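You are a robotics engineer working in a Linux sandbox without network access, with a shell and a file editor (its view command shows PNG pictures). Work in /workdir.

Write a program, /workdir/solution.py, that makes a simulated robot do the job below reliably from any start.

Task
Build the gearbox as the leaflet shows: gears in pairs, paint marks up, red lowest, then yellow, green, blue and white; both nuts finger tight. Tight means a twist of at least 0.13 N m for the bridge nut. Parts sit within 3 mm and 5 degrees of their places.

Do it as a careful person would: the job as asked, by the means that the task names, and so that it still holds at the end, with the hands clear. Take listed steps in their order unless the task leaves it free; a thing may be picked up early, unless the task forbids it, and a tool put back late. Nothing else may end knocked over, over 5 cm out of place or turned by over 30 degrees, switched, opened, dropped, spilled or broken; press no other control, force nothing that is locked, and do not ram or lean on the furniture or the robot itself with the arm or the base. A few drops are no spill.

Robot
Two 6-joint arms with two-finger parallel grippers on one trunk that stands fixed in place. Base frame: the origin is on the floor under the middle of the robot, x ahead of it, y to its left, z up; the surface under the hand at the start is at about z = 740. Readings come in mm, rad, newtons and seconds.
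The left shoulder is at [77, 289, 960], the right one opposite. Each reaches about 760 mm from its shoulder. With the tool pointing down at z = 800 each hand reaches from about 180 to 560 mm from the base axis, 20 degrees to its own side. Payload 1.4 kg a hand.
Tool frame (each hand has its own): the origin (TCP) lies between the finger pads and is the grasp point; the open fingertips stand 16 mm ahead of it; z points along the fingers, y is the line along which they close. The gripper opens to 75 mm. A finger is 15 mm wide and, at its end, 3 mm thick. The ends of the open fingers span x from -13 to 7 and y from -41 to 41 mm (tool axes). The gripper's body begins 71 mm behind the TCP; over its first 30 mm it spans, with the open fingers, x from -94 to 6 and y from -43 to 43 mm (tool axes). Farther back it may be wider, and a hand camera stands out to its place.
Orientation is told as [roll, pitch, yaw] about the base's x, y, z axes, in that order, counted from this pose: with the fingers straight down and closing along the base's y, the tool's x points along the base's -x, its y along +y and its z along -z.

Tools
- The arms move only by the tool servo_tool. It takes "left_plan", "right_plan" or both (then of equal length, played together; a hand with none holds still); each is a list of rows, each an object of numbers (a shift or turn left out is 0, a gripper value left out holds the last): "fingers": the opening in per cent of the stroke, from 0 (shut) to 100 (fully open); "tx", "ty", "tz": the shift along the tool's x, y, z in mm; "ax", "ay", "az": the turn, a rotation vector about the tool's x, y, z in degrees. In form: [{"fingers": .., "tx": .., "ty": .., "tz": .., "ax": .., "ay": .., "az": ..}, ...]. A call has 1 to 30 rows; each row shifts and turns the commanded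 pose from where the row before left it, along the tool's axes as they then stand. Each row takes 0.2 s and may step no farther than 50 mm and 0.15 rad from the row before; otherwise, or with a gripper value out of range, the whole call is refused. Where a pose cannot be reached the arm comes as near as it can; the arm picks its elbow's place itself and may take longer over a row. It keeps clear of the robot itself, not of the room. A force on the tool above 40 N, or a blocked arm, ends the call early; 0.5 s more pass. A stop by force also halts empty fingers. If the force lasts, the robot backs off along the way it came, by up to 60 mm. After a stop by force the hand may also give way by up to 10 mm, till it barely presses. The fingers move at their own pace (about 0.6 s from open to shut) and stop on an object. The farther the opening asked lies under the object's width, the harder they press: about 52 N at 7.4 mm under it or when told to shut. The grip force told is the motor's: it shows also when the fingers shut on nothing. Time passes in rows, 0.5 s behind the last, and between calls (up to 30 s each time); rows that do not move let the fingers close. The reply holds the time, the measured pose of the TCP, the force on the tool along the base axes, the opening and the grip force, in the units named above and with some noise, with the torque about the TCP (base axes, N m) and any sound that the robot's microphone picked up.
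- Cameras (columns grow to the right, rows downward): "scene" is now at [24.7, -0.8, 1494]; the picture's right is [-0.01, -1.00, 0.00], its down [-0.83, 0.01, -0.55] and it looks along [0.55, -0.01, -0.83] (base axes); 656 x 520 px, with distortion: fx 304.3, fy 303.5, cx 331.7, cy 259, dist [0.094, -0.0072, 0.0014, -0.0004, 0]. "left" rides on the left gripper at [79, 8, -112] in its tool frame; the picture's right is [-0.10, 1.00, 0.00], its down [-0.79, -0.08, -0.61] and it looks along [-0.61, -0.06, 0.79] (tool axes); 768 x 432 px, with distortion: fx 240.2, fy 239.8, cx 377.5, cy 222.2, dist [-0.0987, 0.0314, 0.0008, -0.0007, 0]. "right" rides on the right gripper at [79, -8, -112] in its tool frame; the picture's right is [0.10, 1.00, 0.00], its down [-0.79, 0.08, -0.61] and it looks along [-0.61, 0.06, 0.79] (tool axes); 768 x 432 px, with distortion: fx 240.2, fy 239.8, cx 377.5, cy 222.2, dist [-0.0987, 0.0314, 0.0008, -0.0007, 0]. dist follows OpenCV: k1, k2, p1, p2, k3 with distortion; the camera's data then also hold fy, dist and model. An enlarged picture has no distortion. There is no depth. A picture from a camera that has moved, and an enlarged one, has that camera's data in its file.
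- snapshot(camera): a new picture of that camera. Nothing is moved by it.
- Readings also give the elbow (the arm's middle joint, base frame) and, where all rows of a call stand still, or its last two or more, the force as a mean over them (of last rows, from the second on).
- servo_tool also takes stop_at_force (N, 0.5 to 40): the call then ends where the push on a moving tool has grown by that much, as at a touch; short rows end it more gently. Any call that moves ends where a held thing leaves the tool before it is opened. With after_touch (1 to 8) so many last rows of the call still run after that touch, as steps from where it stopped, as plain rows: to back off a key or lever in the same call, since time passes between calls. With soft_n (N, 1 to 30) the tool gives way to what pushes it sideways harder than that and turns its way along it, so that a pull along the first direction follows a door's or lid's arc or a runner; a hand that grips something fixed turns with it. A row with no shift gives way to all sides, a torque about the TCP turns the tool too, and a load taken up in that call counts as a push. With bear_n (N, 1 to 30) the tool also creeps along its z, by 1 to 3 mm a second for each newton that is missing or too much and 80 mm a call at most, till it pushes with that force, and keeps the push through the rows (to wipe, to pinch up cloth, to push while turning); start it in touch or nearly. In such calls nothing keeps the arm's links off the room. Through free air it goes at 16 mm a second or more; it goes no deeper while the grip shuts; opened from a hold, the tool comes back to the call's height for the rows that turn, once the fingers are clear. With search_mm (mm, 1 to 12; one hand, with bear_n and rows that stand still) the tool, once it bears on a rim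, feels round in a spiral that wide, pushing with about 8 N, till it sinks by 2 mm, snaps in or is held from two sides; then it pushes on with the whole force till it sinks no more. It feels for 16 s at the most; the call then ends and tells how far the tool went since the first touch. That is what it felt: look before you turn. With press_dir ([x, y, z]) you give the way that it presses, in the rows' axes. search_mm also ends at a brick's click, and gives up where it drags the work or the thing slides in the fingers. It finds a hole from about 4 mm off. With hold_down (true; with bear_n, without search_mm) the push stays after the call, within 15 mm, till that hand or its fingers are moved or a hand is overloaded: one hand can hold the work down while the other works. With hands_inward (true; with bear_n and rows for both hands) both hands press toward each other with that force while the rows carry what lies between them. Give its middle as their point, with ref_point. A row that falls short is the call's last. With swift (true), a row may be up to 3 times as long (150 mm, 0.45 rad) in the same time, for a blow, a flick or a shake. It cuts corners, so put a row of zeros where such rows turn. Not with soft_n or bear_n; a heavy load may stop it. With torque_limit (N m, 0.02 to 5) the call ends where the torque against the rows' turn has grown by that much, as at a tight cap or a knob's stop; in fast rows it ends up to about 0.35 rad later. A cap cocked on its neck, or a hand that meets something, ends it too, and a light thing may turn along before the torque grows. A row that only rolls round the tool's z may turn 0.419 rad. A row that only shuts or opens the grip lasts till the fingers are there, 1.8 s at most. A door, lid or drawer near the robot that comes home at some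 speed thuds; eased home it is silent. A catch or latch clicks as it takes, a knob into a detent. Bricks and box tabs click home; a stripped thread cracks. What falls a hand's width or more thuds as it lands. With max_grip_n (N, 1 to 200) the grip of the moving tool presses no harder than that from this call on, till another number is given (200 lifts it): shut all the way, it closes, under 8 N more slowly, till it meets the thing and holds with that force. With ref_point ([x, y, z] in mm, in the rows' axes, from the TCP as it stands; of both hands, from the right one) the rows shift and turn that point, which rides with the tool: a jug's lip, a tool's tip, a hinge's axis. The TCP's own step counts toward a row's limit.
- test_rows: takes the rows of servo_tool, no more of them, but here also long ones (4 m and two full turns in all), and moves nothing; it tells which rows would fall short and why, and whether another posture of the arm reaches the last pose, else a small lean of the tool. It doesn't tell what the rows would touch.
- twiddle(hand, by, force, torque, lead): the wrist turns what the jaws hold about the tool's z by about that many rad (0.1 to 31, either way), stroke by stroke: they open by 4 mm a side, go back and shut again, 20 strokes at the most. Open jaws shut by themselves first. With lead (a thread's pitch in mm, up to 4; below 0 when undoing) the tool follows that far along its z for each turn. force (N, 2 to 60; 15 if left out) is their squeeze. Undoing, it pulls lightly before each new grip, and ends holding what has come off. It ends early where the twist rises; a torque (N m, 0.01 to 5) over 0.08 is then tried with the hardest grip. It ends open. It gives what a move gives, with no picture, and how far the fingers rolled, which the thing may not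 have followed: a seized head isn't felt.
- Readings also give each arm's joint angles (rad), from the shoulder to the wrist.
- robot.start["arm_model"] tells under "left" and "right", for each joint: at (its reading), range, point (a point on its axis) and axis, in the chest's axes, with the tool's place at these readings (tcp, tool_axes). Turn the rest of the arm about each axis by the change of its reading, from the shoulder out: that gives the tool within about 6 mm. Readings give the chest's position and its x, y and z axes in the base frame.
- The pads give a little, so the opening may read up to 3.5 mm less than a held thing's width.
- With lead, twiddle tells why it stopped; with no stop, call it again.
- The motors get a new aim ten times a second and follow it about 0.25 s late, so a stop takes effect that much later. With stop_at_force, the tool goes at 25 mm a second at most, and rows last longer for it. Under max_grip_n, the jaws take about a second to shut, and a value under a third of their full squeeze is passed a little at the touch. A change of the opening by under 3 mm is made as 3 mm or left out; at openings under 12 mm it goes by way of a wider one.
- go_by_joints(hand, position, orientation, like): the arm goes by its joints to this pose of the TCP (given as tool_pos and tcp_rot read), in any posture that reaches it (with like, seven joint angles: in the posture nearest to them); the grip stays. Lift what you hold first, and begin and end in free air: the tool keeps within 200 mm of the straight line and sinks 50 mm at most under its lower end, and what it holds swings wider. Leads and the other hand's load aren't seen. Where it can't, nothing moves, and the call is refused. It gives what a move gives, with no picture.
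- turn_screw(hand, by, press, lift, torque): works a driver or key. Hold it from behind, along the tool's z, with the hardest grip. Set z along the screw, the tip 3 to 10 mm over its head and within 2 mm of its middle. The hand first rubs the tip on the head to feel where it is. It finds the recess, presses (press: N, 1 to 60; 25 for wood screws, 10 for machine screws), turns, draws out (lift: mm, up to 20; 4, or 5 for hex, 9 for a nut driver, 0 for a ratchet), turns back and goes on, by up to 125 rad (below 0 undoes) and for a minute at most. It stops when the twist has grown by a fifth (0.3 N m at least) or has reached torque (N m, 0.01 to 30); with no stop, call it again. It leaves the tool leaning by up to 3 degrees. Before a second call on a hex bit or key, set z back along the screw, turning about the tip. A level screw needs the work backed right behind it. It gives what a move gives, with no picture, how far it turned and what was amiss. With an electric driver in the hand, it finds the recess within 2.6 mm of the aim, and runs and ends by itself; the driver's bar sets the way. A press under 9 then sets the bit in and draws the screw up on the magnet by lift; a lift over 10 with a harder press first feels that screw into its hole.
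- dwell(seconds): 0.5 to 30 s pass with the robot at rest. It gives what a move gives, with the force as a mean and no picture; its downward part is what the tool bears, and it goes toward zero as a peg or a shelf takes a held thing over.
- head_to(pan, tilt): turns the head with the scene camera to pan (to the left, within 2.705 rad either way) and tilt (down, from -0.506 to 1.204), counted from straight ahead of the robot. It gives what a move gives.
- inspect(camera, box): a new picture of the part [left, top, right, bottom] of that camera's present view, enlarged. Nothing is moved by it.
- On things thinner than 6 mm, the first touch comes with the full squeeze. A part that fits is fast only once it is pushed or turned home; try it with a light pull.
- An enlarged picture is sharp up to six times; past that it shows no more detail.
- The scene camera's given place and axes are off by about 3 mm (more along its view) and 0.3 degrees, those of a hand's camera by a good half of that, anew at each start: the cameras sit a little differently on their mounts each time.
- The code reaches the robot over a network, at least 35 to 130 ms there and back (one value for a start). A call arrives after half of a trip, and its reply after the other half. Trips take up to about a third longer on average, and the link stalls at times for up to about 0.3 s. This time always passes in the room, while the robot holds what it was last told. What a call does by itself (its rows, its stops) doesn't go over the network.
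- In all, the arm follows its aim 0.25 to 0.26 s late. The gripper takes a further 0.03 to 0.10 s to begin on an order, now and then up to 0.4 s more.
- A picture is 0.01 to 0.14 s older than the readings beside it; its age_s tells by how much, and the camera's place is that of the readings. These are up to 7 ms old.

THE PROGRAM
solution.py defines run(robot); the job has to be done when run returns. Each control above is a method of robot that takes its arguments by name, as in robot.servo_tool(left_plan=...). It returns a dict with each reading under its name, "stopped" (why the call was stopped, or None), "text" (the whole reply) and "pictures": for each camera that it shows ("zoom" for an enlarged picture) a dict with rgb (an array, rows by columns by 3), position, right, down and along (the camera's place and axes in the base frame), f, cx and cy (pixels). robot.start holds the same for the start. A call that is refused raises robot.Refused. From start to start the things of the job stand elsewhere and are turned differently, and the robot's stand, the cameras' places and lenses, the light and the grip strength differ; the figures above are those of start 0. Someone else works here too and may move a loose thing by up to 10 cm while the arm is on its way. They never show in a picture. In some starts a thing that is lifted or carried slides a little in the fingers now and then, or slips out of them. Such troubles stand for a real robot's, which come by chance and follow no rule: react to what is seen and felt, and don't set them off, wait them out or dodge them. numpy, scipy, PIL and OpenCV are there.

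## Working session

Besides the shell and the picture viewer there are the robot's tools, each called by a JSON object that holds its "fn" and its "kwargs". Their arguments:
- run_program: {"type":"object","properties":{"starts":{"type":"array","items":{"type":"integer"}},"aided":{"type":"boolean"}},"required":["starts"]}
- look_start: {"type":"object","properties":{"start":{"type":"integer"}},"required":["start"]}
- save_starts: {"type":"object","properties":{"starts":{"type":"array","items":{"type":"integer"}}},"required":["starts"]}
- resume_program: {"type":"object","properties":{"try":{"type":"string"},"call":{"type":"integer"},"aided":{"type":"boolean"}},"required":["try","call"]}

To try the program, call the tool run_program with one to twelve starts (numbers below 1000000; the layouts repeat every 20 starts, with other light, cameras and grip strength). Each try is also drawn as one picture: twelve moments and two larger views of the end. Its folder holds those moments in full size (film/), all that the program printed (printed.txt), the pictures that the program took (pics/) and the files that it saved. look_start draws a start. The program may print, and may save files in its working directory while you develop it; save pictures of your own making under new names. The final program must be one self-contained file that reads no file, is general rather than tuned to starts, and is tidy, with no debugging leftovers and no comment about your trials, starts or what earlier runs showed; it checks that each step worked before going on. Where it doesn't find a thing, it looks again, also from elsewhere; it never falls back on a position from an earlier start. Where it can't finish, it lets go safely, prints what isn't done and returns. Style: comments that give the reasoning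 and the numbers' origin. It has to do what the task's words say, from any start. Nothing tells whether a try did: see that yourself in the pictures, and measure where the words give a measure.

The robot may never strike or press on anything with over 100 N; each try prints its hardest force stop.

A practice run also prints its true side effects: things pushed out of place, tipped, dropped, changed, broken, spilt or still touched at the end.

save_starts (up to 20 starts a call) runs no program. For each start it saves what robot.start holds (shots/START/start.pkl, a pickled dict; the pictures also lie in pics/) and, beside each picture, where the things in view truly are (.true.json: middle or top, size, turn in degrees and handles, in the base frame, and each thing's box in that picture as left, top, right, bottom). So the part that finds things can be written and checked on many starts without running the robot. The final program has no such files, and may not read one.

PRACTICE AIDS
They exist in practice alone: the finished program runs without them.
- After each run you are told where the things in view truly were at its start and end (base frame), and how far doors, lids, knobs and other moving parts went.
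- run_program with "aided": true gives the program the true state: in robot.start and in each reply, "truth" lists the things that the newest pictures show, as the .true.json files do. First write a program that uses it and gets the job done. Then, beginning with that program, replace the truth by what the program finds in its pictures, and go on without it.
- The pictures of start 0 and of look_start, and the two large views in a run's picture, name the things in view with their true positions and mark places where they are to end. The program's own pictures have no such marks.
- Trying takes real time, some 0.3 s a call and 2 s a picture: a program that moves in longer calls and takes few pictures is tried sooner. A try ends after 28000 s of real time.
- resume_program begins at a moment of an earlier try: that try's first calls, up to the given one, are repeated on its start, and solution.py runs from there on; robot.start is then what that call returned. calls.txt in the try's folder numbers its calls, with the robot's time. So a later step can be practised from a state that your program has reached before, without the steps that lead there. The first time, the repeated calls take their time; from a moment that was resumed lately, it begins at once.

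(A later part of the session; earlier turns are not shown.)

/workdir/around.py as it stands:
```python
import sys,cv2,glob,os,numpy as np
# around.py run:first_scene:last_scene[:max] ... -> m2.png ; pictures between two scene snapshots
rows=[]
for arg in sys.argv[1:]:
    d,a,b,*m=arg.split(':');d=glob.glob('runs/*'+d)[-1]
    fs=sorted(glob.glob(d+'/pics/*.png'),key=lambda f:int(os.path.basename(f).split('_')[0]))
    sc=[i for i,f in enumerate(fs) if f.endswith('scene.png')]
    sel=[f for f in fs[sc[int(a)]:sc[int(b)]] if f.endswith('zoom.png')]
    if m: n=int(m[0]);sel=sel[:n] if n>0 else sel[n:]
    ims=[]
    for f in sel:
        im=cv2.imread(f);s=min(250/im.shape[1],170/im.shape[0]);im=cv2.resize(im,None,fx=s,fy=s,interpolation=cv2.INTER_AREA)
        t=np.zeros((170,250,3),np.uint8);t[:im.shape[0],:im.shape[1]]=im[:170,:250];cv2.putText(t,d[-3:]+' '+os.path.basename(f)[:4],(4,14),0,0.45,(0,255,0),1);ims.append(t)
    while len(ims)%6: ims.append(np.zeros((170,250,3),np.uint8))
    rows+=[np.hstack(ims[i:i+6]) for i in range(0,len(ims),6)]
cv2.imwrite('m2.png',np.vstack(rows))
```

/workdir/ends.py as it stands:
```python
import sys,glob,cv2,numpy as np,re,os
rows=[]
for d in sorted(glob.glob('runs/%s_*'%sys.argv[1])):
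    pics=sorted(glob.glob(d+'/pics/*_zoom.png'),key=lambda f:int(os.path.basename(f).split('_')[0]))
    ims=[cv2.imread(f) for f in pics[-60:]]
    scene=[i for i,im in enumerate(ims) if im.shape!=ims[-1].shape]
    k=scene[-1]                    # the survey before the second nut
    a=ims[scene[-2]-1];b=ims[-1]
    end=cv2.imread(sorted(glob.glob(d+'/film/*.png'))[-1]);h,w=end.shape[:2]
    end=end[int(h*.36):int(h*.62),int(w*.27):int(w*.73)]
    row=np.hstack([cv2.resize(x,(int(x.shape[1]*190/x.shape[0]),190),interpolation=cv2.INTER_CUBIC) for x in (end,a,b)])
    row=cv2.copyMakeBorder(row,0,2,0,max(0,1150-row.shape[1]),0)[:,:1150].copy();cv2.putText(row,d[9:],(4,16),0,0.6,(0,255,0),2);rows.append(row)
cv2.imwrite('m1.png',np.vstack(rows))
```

```bash
cd /workdir && python3 ends.py 077 && n=$(ls runs/077_start172/pics | grep -c scene.png) && echo $n && python3 around.py 077_start172:$((n-2)):$((n-1)):6
```

```text
23
```

View /workdir/m1.png

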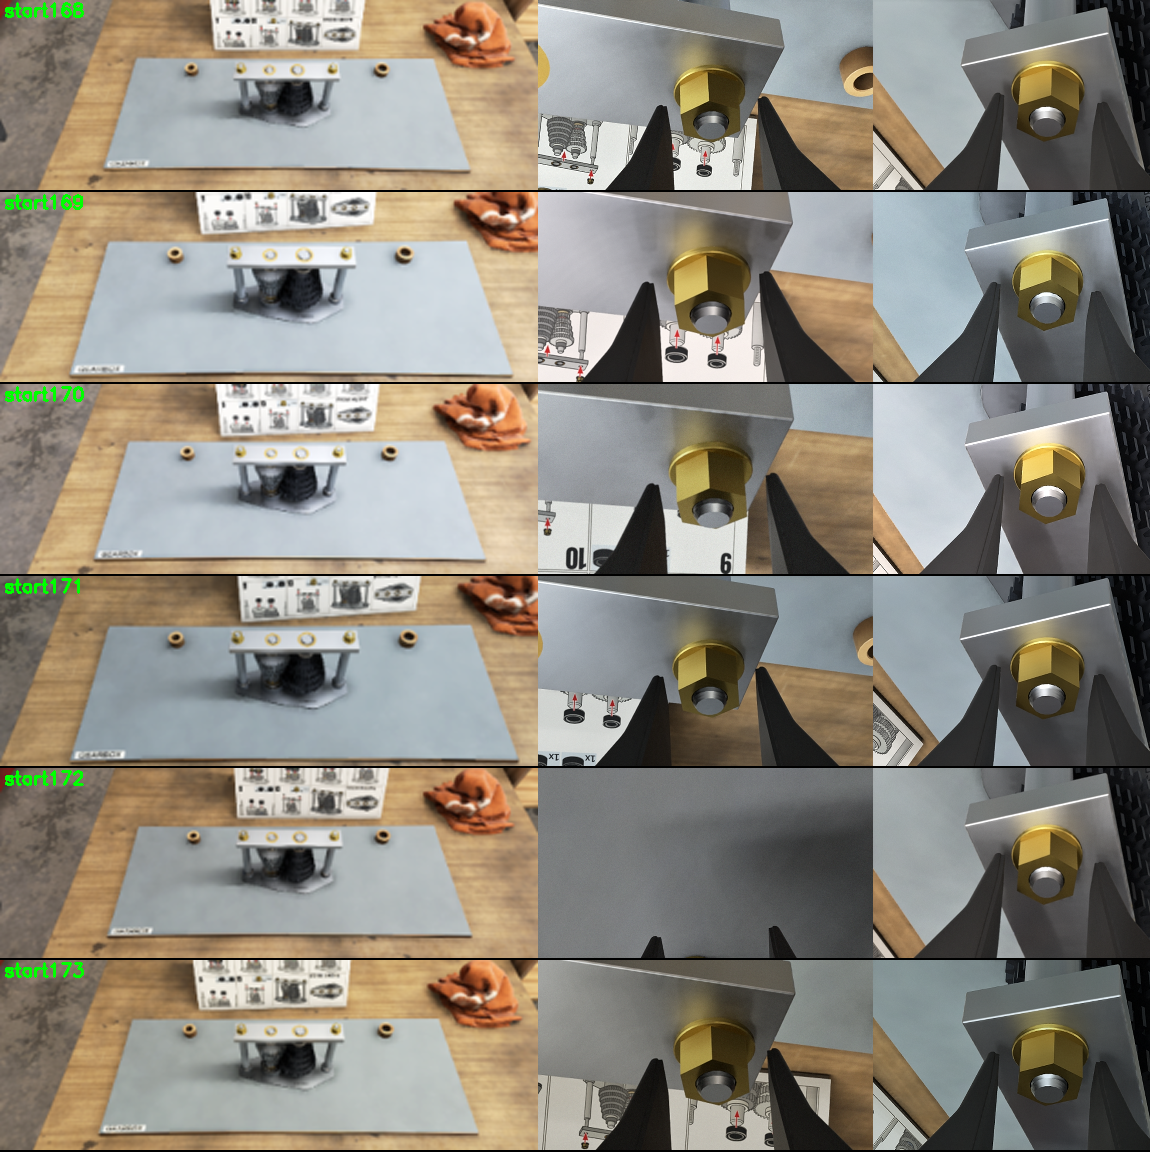

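View /workdir/m2.png

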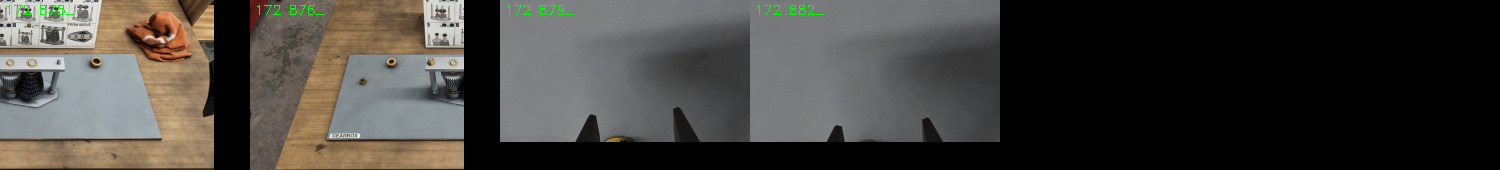

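```bash
cd /workdir && python3 around.py 077_start172:20:21:-3 && cmp solution.py final_v2.py && echo "final file in place"
```

```text
final file in place
```

View /workdir/m2.png

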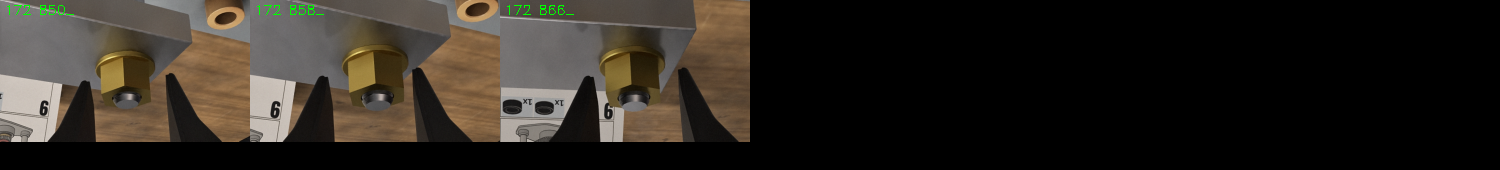

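{"fn": "run_program", "kwargs": {"starts": [174,175,176,177,178,179]}}

```text
start 174: the program ran to its end; ended at 2147 s after 1076 calls; force stops 0; side effects: none; picture: runs/078_start174/film.png
truly, at the start (base frame, mm): thin gear shaft middle [590.0, 225.0, 829.0], turned -90.0 degrees; small thrust collar middle [360.0, 65.0, 756.0], turned -90.0 degrees; red marked bright gear middle [495.0, 240.0, 761.0], turned -90.0 degrees; yellow marked bright gear middle [375.0, 150.0, 761.0], turned -90.0 degrees; green marked bright gear middle [585.0, 150.0, 761.0], turned -90.0 degrees; blue marked bright gear middle [485.0, 160.0, 761.0], turned -90.0 degrees; white marked bright gear middle [390.0, 250.0, 761.0], turned -90.0 degrees; small shaft sleeve middle [355.0, 0.0, 758.0], turned -90.0 degrees; thick gear shaft middle [590.0, -295.0, 829.0], turned -90.0 degrees; large thrust collar middle [360.0, -125.0, 756.0], turned -90.0 degrees; red marked dark gear middle [375.0, -225.0, 761.0], turned -90.0 degrees; yellow marked dark gear middle [510.0, -355.0, 761.0], turned -90.0 degrees; green marked dark gear middle [490.0, -235.0, 761.0], turned -90.0 degrees; blue marked dark gear middle [395.0, -345.0, 761.0], turned -90.0 degrees; white marked dark gear middle [587.0, -210.0, 761.0], turned -90.0 degrees; large shaft sleeve middle [355.0, -60.0, 758.0], turned -90.0 degrees
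truly, at the end (base frame, mm): thin gear shaft middle [476.0, 8.0, 834.0], turned -120.0 degrees; small thrust collar middle [476.0, 8.0, 786.0], turned -115.0 degrees; red marked bright gear middle [476.0, 8.0, 799.0], turned -90.0 degrees; yellow marked bright gear middle [476.0, 8.0, 818.0], turned -71.0 degrees; green marked bright gear middle [476.0, 8.0, 837.0], turned -81.0 degrees; blue marked bright gear middle [476.0, 7.0, 856.0], turned -79.0 degrees; white marked bright gear middle [476.0, 7.0, 875.0], turned -118.0 degrees; small shaft sleeve middle [475.0, 7.0, 891.0], turned -65.0 degrees; thick gear shaft middle [475.0, -54.0, 834.0], turned -67.0 degrees; large thrust collar middle [475.0, -54.0, 786.0], turned -61.0 degrees; red marked dark gear middle [475.0, -54.0, 799.0], turned -44.0 degrees; yellow marked dark gear middle [475.0, -54.0, 818.0], turned -24.0 degrees; green marked dark gear middle [475.0, -54.0, 837.0], turned -40.0 degrees; blue marked dark gear middle [475.0, -54.0, 856.0], turned -24.0 degrees; white marked dark gear middle [476.0, -54.0, 875.0], turned -41.0 degrees; large shaft sleeve middle [475.0, -54.0, 891.0], turned -56.0 degrees
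thick shaft: the right arm was stopped: stopped in row 6 (right hand): the held thing left the tool; the commanded pose is now the measured one
thick shaft: the right arm was stopped: stopped in row 7 (right hand): the held thing left the tool; the commanded pose is now the measured one
blue dark gear: the right arm was stopped: stopped in row 6 (right hand): the held thing left the tool; the commanded pose is now the measured one
The gearbox is built, and both nuts are tight.

start 175: the program ran to its end; ended at 1940 s after 1047 calls; force stops 0; side effects: none; picture: runs/078_start175/film.png
truly, at the start (base frame, mm): thin gear shaft middle [590.0, 225.0, 829.0], turned -90.0 degrees; small thrust collar middle [360.0, 65.0, 756.0], turned -90.0 degrees; red marked bright gear middle [495.0, 240.0, 761.0], turned -90.0 degrees; yellow marked bright gear middle [375.0, 150.0, 761.0], turned -90.0 degrees; green marked bright gear middle [585.0, 150.0, 761.0], turned -90.0 degrees; blue marked bright gear middle [485.0, 160.0, 761.0], turned -90.0 degrees; white marked bright gear middle [390.0, 250.0, 761.0], turned -90.0 degrees; small shaft sleeve middle [355.0, 0.0, 758.0], turned -90.0 degrees; thick gear shaft middle [590.0, -295.0, 829.0], turned -90.0 degrees; large thrust collar middle [360.0, -125.0, 756.0], turned -90.0 degrees; red marked dark gear middle [375.0, -225.0, 761.0], turned -90.0 degrees; yellow marked dark gear middle [510.0, -355.0, 761.0], turned -90.0 degrees; green marked dark gear middle [490.0, -235.0, 761.0], turned -90.0 degrees; blue marked dark gear middle [395.0, -345.0, 761.0], turned -90.0 degrees; white marked dark gear middle [587.0, -210.0, 761.0], turned -90.0 degrees; large shaft sleeve middle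 [355.0, -60.0, 758.0], turned -90.0 degrees
truly, at the end (base frame, mm): thin gear shaft middle [476.0, 8.0, 834.0], turned -118.0 degrees; small thrust collar middle [476.0, 8.0, 786.0], turned -59.0 degrees; red marked bright gear middle [475.0, 8.0, 799.0], turned -89.0 degrees; yellow marked bright gear middle [475.0, 8.0, 818.0], turned -72.0 degrees; green marked bright gear middle [476.0, 8.0, 837.0], turned -78.0 degrees; blue marked bright gear middle [476.0, 8.0, 856.0], turned -79.0 degrees; white marked bright gear middle [476.0, 8.0, 875.0], turned -87.0 degrees; small shaft sleeve middle [475.0, 8.0, 891.0], turned -51.0 degrees; thick gear shaft middle [475.0, -54.0, 834.0], turned -59.0 degrees; large thrust collar middle [475.0, -54.0, 786.0], turned -33.0 degrees; red marked dark gear middle [475.0, -54.0, 799.0], turned -44.0 degrees; yellow marked dark gear middle [475.0, -54.0, 818.0], turned -66.0 degrees; green marked dark gear middle [475.0, -54.0, 837.0], turned -39.0 degrees; blue marked dark gear middle [475.0, -54.0, 856.0], turned -21.0 degrees; white marked dark gear middle [475.0, -54.0, 875.0], turned -42.0 degrees; large shaft sleeve middle [475.0, -54.0, 891.0], turned -143.0 degrees
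white bright gear: the left arm was stopped: stopped in row 3 (left hand): the held thing left the tool; the commanded pose is now the measured one
white bright gear: the left arm was stopped: stopped in row 5 (left hand): the held thing left the tool; the commanded pose is now the measured one
The gearbox is built, and both nuts are tight.

start 176: the program ran to its end; ended at 2035 s after 1071 calls; force stops 0; side effects: none; picture: runs/078_start176/film.png
truly, at the start (base frame, mm): thin gear shaft middle [590.0, 225.0, 829.0], turned -90.0 degrees; small thrust collar middle [360.0, 65.0, 756.0], turned -90.0 degrees; red marked bright gear middle [495.0, 240.0, 761.0], turned -90.0 degrees; yellow marked bright gear middle [375.0, 150.0, 761.0], turned -90.0 degrees; green marked bright gear middle [585.0, 150.0, 761.0], turned -90.0 degrees; blue marked bright gear middle [485.0, 160.0, 761.0], turned -90.0 degrees; white marked bright gear middle [390.0, 250.0, 761.0], turned -90.0 degrees; small shaft sleeve middle [355.0, 0.0, 758.0], turned -90.0 degrees; thick gear shaft middle [590.0, -295.0, 829.0], turned -90.0 degrees; large thrust collar middle [360.0, -125.0, 756.0], turned -90.0 degrees; red marked dark gear middle [375.0, -225.0, 761.0], turned -90.0 degrees; yellow marked dark gear middle [510.0, -355.0, 761.0], turned -90.0 degrees; green marked dark gear middle [490.0, -235.0, 761.0], turned -90.0 degrees; blue marked dark gear middle [395.0, -345.0, 761.0], turned -90.0 degrees; white marked dark gear middle [587.0, -210.0, 761.0], turned -90.0 degrees; large shaft sleeve middle [355.0, -60.0, 758.0], turned -90.0 degrees
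truly, at the end (base frame, mm): thin gear shaft middle [475.0, 8.0, 834.0], turned -118.0 degrees; small thrust collar middle [476.0, 8.0, 786.0], turned -114.0 degrees; red marked bright gear middle [475.0, 8.0, 799.0], turned -135.0 degrees; yellow marked bright gear middle [475.0, 8.0, 818.0], turned -115.0 degrees; green marked bright gear middle [475.0, 8.0, 837.0], turned -125.0 degrees; blue marked bright gear middle [475.0, 7.0, 856.0], turned -123.0 degrees; white marked bright gear middle [476.0, 7.0, 875.0], turned -117.0 degrees; small shaft sleeve middle [476.0, 7.0, 891.0], turned -37.0 degrees; thick gear shaft middle [475.0, -54.0, 834.0], turned -59.0 degrees; large thrust collar middle [475.0, -54.0, 786.0], turned -34.0 degrees; red marked dark gear middle [475.0, -54.0, 799.0], turned -102.0 degrees; yellow marked dark gear middle [475.0, -54.0, 818.0], turned -84.0 degrees; green marked dark gear middle [475.0, -54.0, 837.0], turned -39.0 degrees; blue marked dark gear middle [475.0, -54.0, 856.0], turned -22.0 degrees; white marked dark gear middle [475.0, -54.0, 875.0], turned -40.0 degrees; large shaft sleeve middle [475.0, -54.0, 891.0], turned -114.0 degrees
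yellow dark gear: the right arm was stopped: stopped in row 5 (right hand): the held thing left the tool; the commanded pose is now the measured one
white bright gear: the left arm was stopped: stopped in row 4 (left hand): the held thing left the tool; the commanded pose is now the measured one
The gearbox is built, and both nuts are tight.

start 177: the program ran to its end; ended at 2075 s after 994 calls; force stops 0; side effects: none; picture: runs/078_start177/film.png
truly, at the start (base frame, mm): thin gear shaft middle [590.0, 225.0, 829.0], turned -90.0 degrees; small thrust collar middle [360.0, 65.0, 756.0], turned -90.0 degrees; red marked bright gear middle [495.0, 240.0, 761.0], turned -90.0 degrees; yellow marked bright gear middle [375.0, 150.0, 761.0], turned -90.0 degrees; green marked bright gear middle [585.0, 150.0, 761.0], turned -90.0 degrees; blue marked bright gear middle [485.0, 160.0, 761.0], turned -90.0 degrees; white marked bright gear middle [390.0, 250.0, 761.0], turned -90.0 degrees; small shaft sleeve middle [355.0, 0.0, 758.0], turned -90.0 degrees; thick gear shaft middle [590.0, -295.0, 829.0], turned -90.0 degrees; large thrust collar middle [360.0, -125.0, 756.0], turned -90.0 degrees; red marked dark gear middle [375.0, -225.0, 761.0], turned -90.0 degrees; yellow marked dark gear middle [510.0, -355.0, 761.0], turned -90.0 degrees; green marked dark gear middle [490.0, -235.0, 761.0], turned -90.0 degrees; blue marked dark gear middle [395.0, -345.0, 761.0], turned -90.0 degrees; white marked dark gear middle [587.0, -210.0, 761.0], turned -90.0 degrees; large shaft sleeve middle [355.0, -60.0, 758.0], turned -90.0 degrees
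truly, at the end (base frame, mm): thin gear shaft middle [476.0, 7.0, 834.0], turned -102.0 degrees; small thrust collar middle [476.0, 8.0, 786.0], turned -59.0 degrees; red marked bright gear middle [476.0, 7.0, 799.0], turned -103.0 degrees; yellow marked bright gear middle [476.0, 7.0, 818.0], turned -89.0 degrees; green marked bright gear middle [476.0, 7.0, 837.0], turned -95.0 degrees; blue marked bright gear middle [476.0, 7.0, 856.0], turned -93.0 degrees; white marked bright gear middle [476.0, 7.0, 875.0], turned -102.0 degrees; small shaft sleeve middle [476.0, 7.0, 891.0], turned -95.0 degrees; thick gear shaft middle [476.0, -54.0, 834.0], turned -60.0 degrees; large thrust collar middle [475.0, -54.0, 786.0], turned -61.0 degrees; red marked dark gear middle [476.0, -55.0, 799.0], turned -44.0 degrees; yellow marked dark gear middle [476.0, -54.0, 818.0], turned -24.0 degrees; green marked dark gear middle [475.0, -54.0, 837.0], turned -40.0 degrees; blue marked dark gear middle [476.0, -55.0, 856.0], turned -24.0 degrees; white marked dark gear middle [475.0, -54.0, 875.0], turned -41.0 degrees; large shaft sleeve middle [476.0, -54.0, 891.0], turned -128.0 degrees
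The gearbox is built, and both nuts are tight.

start 178: the program ran to its end; ended at 1913 s after 981 calls; force stops 0; side effects: none; picture: runs/078_start178/film.png
truly, at the start (base frame, mm): thin gear shaft middle [590.0, 225.0, 829.0], turned -90.0 degrees; small thrust collar middle [360.0, 65.0, 756.0], turned -90.0 degrees; red marked bright gear middle [495.0, 240.0, 761.0], turned -90.0 degrees; yellow marked bright gear middle [375.0, 150.0, 761.0], turned -90.0 degrees; green marked bright gear middle [585.0, 150.0, 761.0], turned -90.0 degrees; blue marked bright gear middle [485.0, 160.0, 761.0], turned -90.0 degrees; white marked bright gear middle [390.0, 250.0, 761.0], turned -90.0 degrees; small shaft sleeve middle [355.0, 0.0, 758.0], turned -90.0 degrees; thick gear shaft middle [590.0, -295.0, 829.0], turned -90.0 degrees; large thrust collar middle [360.0, -125.0, 756.0], turned -90.0 degrees; red marked dark gear middle [375.0, -225.0, 761.0], turned -90.0 degrees; yellow marked dark gear middle [510.0, -355.0, 761.0], turned -90.0 degrees; green marked dark gear middle [490.0, -235.0, 761.0], turned -90.0 degrees; blue marked dark gear middle [395.0, -345.0, 761.0], turned -90.0 degrees; white marked dark gear middle [587.0, -210.0, 761.0], turned -90.0 degrees; large shaft sleeve middle [355.0, -60.0, 758.0], turned -90.0 degrees
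truly, at the end (base frame, mm): thin gear shaft middle [475.0, 8.0, 834.0], turned -118.0 degrees; small thrust collar middle [476.0, 8.0, 786.0], turned -116.0 degrees; red marked bright gear middle [476.0, 8.0, 799.0], turned -89.0 degrees; yellow marked bright gear middle [475.0, 7.0, 818.0], turned -71.0 degrees; green marked bright gear middle [476.0, 7.0, 837.0], turned -67.0 degrees; blue marked bright gear middle [475.0, 7.0, 856.0], turned -79.0 degrees; white marked bright gear middle [475.0, 7.0, 875.0], turned -117.0 degrees; small shaft sleeve middle [476.0, 7.0, 891.0], turned -80.0 degrees; thick gear shaft middle [475.0, -54.0, 834.0], turned -61.0 degrees; large thrust collar middle [475.0, -54.0, 786.0], turned -60.0 degrees; red marked dark gear middle [475.0, -54.0, 799.0], turned -44.0 degrees; yellow marked dark gear middle [475.0, -54.0, 818.0], turned -82.0 degrees; green marked dark gear middle [475.0, -54.0, 837.0], turned -40.0 degrees; blue marked dark gear middle [475.0, -54.0, 856.0], turned -24.0 degrees; white marked dark gear middle [475.0, -54.0, 875.0], turned -41.0 degrees; large shaft sleeve middle [475.0, -55.0, 891.0], turned -98.0 degrees
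The gearbox is built, and both nuts are tight.

start 179: the program ran to its end; ended at 2029 s after 995 calls; force stops 0; side effects: none; picture: runs/078_start179/film.png
truly, at the start (base frame, mm): thin gear shaft middle [590.0, 225.0, 829.0], turned -90.0 degrees; small thrust collar middle [360.0, 65.0, 756.0], turned -90.0 degrees; red marked bright gear middle [495.0, 240.0, 761.0], turned -90.0 degrees; yellow marked bright gear middle [375.0, 150.0, 761.0], turned -90.0 degrees; green marked bright gear middle [585.0, 150.0, 761.0], turned -90.0 degrees; blue marked bright gear middle [485.0, 160.0, 761.0], turned -90.0 degrees; white marked bright gear middle [390.0, 250.0, 761.0], turned -90.0 degrees; small shaft sleeve middle [355.0, 0.0, 758.0], turned -90.0 degrees; thick gear shaft middle [590.0, -295.0, 829.0], turned -90.0 degrees; large thrust collar middle [360.0, -125.0, 756.0], turned -90.0 degrees; red marked dark gear middle [375.0, -225.0, 761.0], turned -90.0 degrees; yellow marked dark gear middle [510.0, -355.0, 761.0], turned -90.0 degrees; green marked dark gear middle [490.0, -235.0, 761.0], turned -90.0 degrees; blue marked dark gear middle [395.0, -345.0, 761.0], turned -90.0 degrees; white marked dark gear middle [587.0, -210.0, 761.0], turned -90.0 degrees; large shaft sleeve middle [355.0, -60.0, 758.0], turned -90.0 degrees
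truly, at the end (base frame, mm): thin gear shaft middle [475.0, 8.0, 834.0], turned -117.0 degrees; small thrust collar middle [476.0, 8.0, 786.0], turned -116.0 degrees; red marked bright gear middle [476.0, 8.0, 799.0], turned -104.0 degrees; yellow marked bright gear middle [475.0, 8.0, 818.0], turned -8.0 degrees; green marked bright gear middle [475.0, 8.0, 837.0], turned -124.0 degrees; blue marked bright gear middle [475.0, 7.0, 856.0], turned -122.0 degrees; white marked bright gear middle [475.0, 7.0, 875.0], turned -103.0 degrees; small shaft sleeve middle [475.0, 7.0, 891.0], turned -80.0 degrees; thick gear shaft middle [475.0, -54.0, 834.0], turned -60.0 degrees; large thrust collar middle [475.0, -54.0, 786.0], turned -61.0 degrees; red marked dark gear middle [475.0, -54.0, 799.0], turned -45.0 degrees; yellow marked dark gear middle [475.0, -54.0, 818.0], turned -82.0 degrees; green marked dark gear middle [475.0, -54.0, 837.0], turned -40.0 degrees; blue marked dark gear middle [475.0, -54.0, 856.0], turned -24.0 degrees; white marked dark gear middle [475.0, -54.0, 875.0], turned -41.0 degrees; large shaft sleeve middle [475.0, -54.0, 891.0], turned -41.0 degrees
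The gearbox is built, and both nuts are tight.
```

```bash
cd /workdir && python3 ends.py 078 && cmp solution.py final_v2.py && echo "final file in place"
for d in runs/073_* runs/074_* runs/077_* runs/078_*; do cmp -s $d/solution.py solution.py || echo "differs: $d"; done
F=$(ls runs/07[3478]_*/printed.txt); echo tries $(echo "$F" | wc -l) built $(grep -l "is built" $F | wc -l)
echo slips $(cat $F | grep -c "left the tool") in $(grep -l "left the tool" $F | wc -l) tries
grep -v -e "left the tool" -e "is built" $F; grep -n -e "open(" -e "pickle" -e "truth" -e "imwrite" -e "np.load" solution.py
```

```text
final file in place
tries 24 built 24
slips 17 in 8 tries
runs/073_start155/printed.txt:red bright gear: the red bright gear is not to be seen where it should be
runs/074_start160/printed.txt:thin collar: the thin collar is not to be seen where it should be
runs/074_start163/printed.txt:bridge: the fingers did not get hold of the bridge
runs/077_start168/printed.txt:red bright gear: the red bright gear is not to be seen where it should be
runs/077_start172/printed.txt:nut by the thick shaft: the nut by the thick shaft is not to be seen where it should be
```

View /workdir/m1.png

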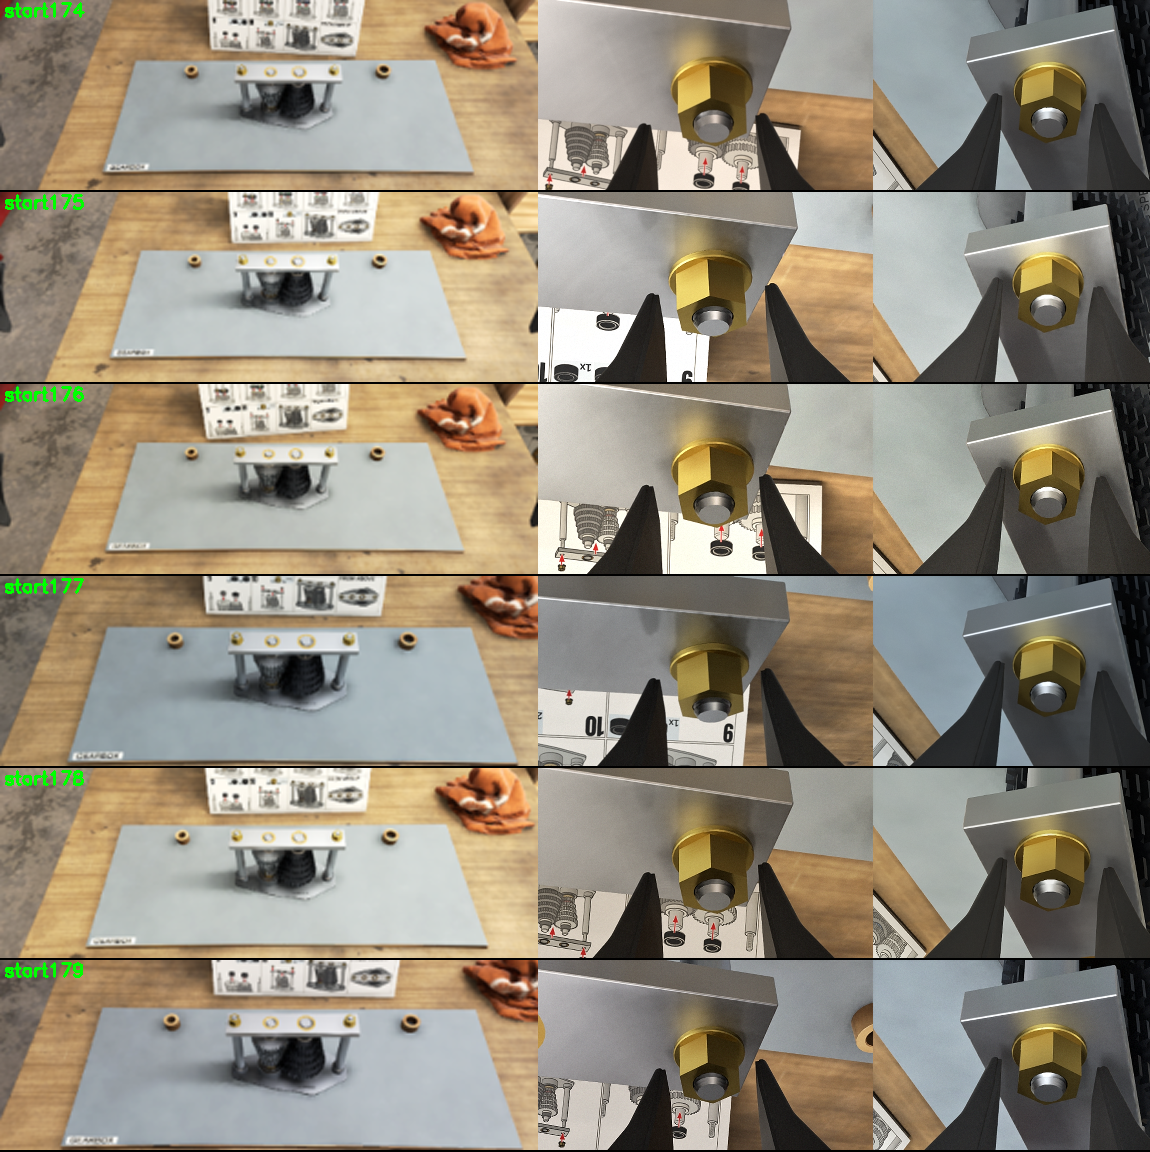

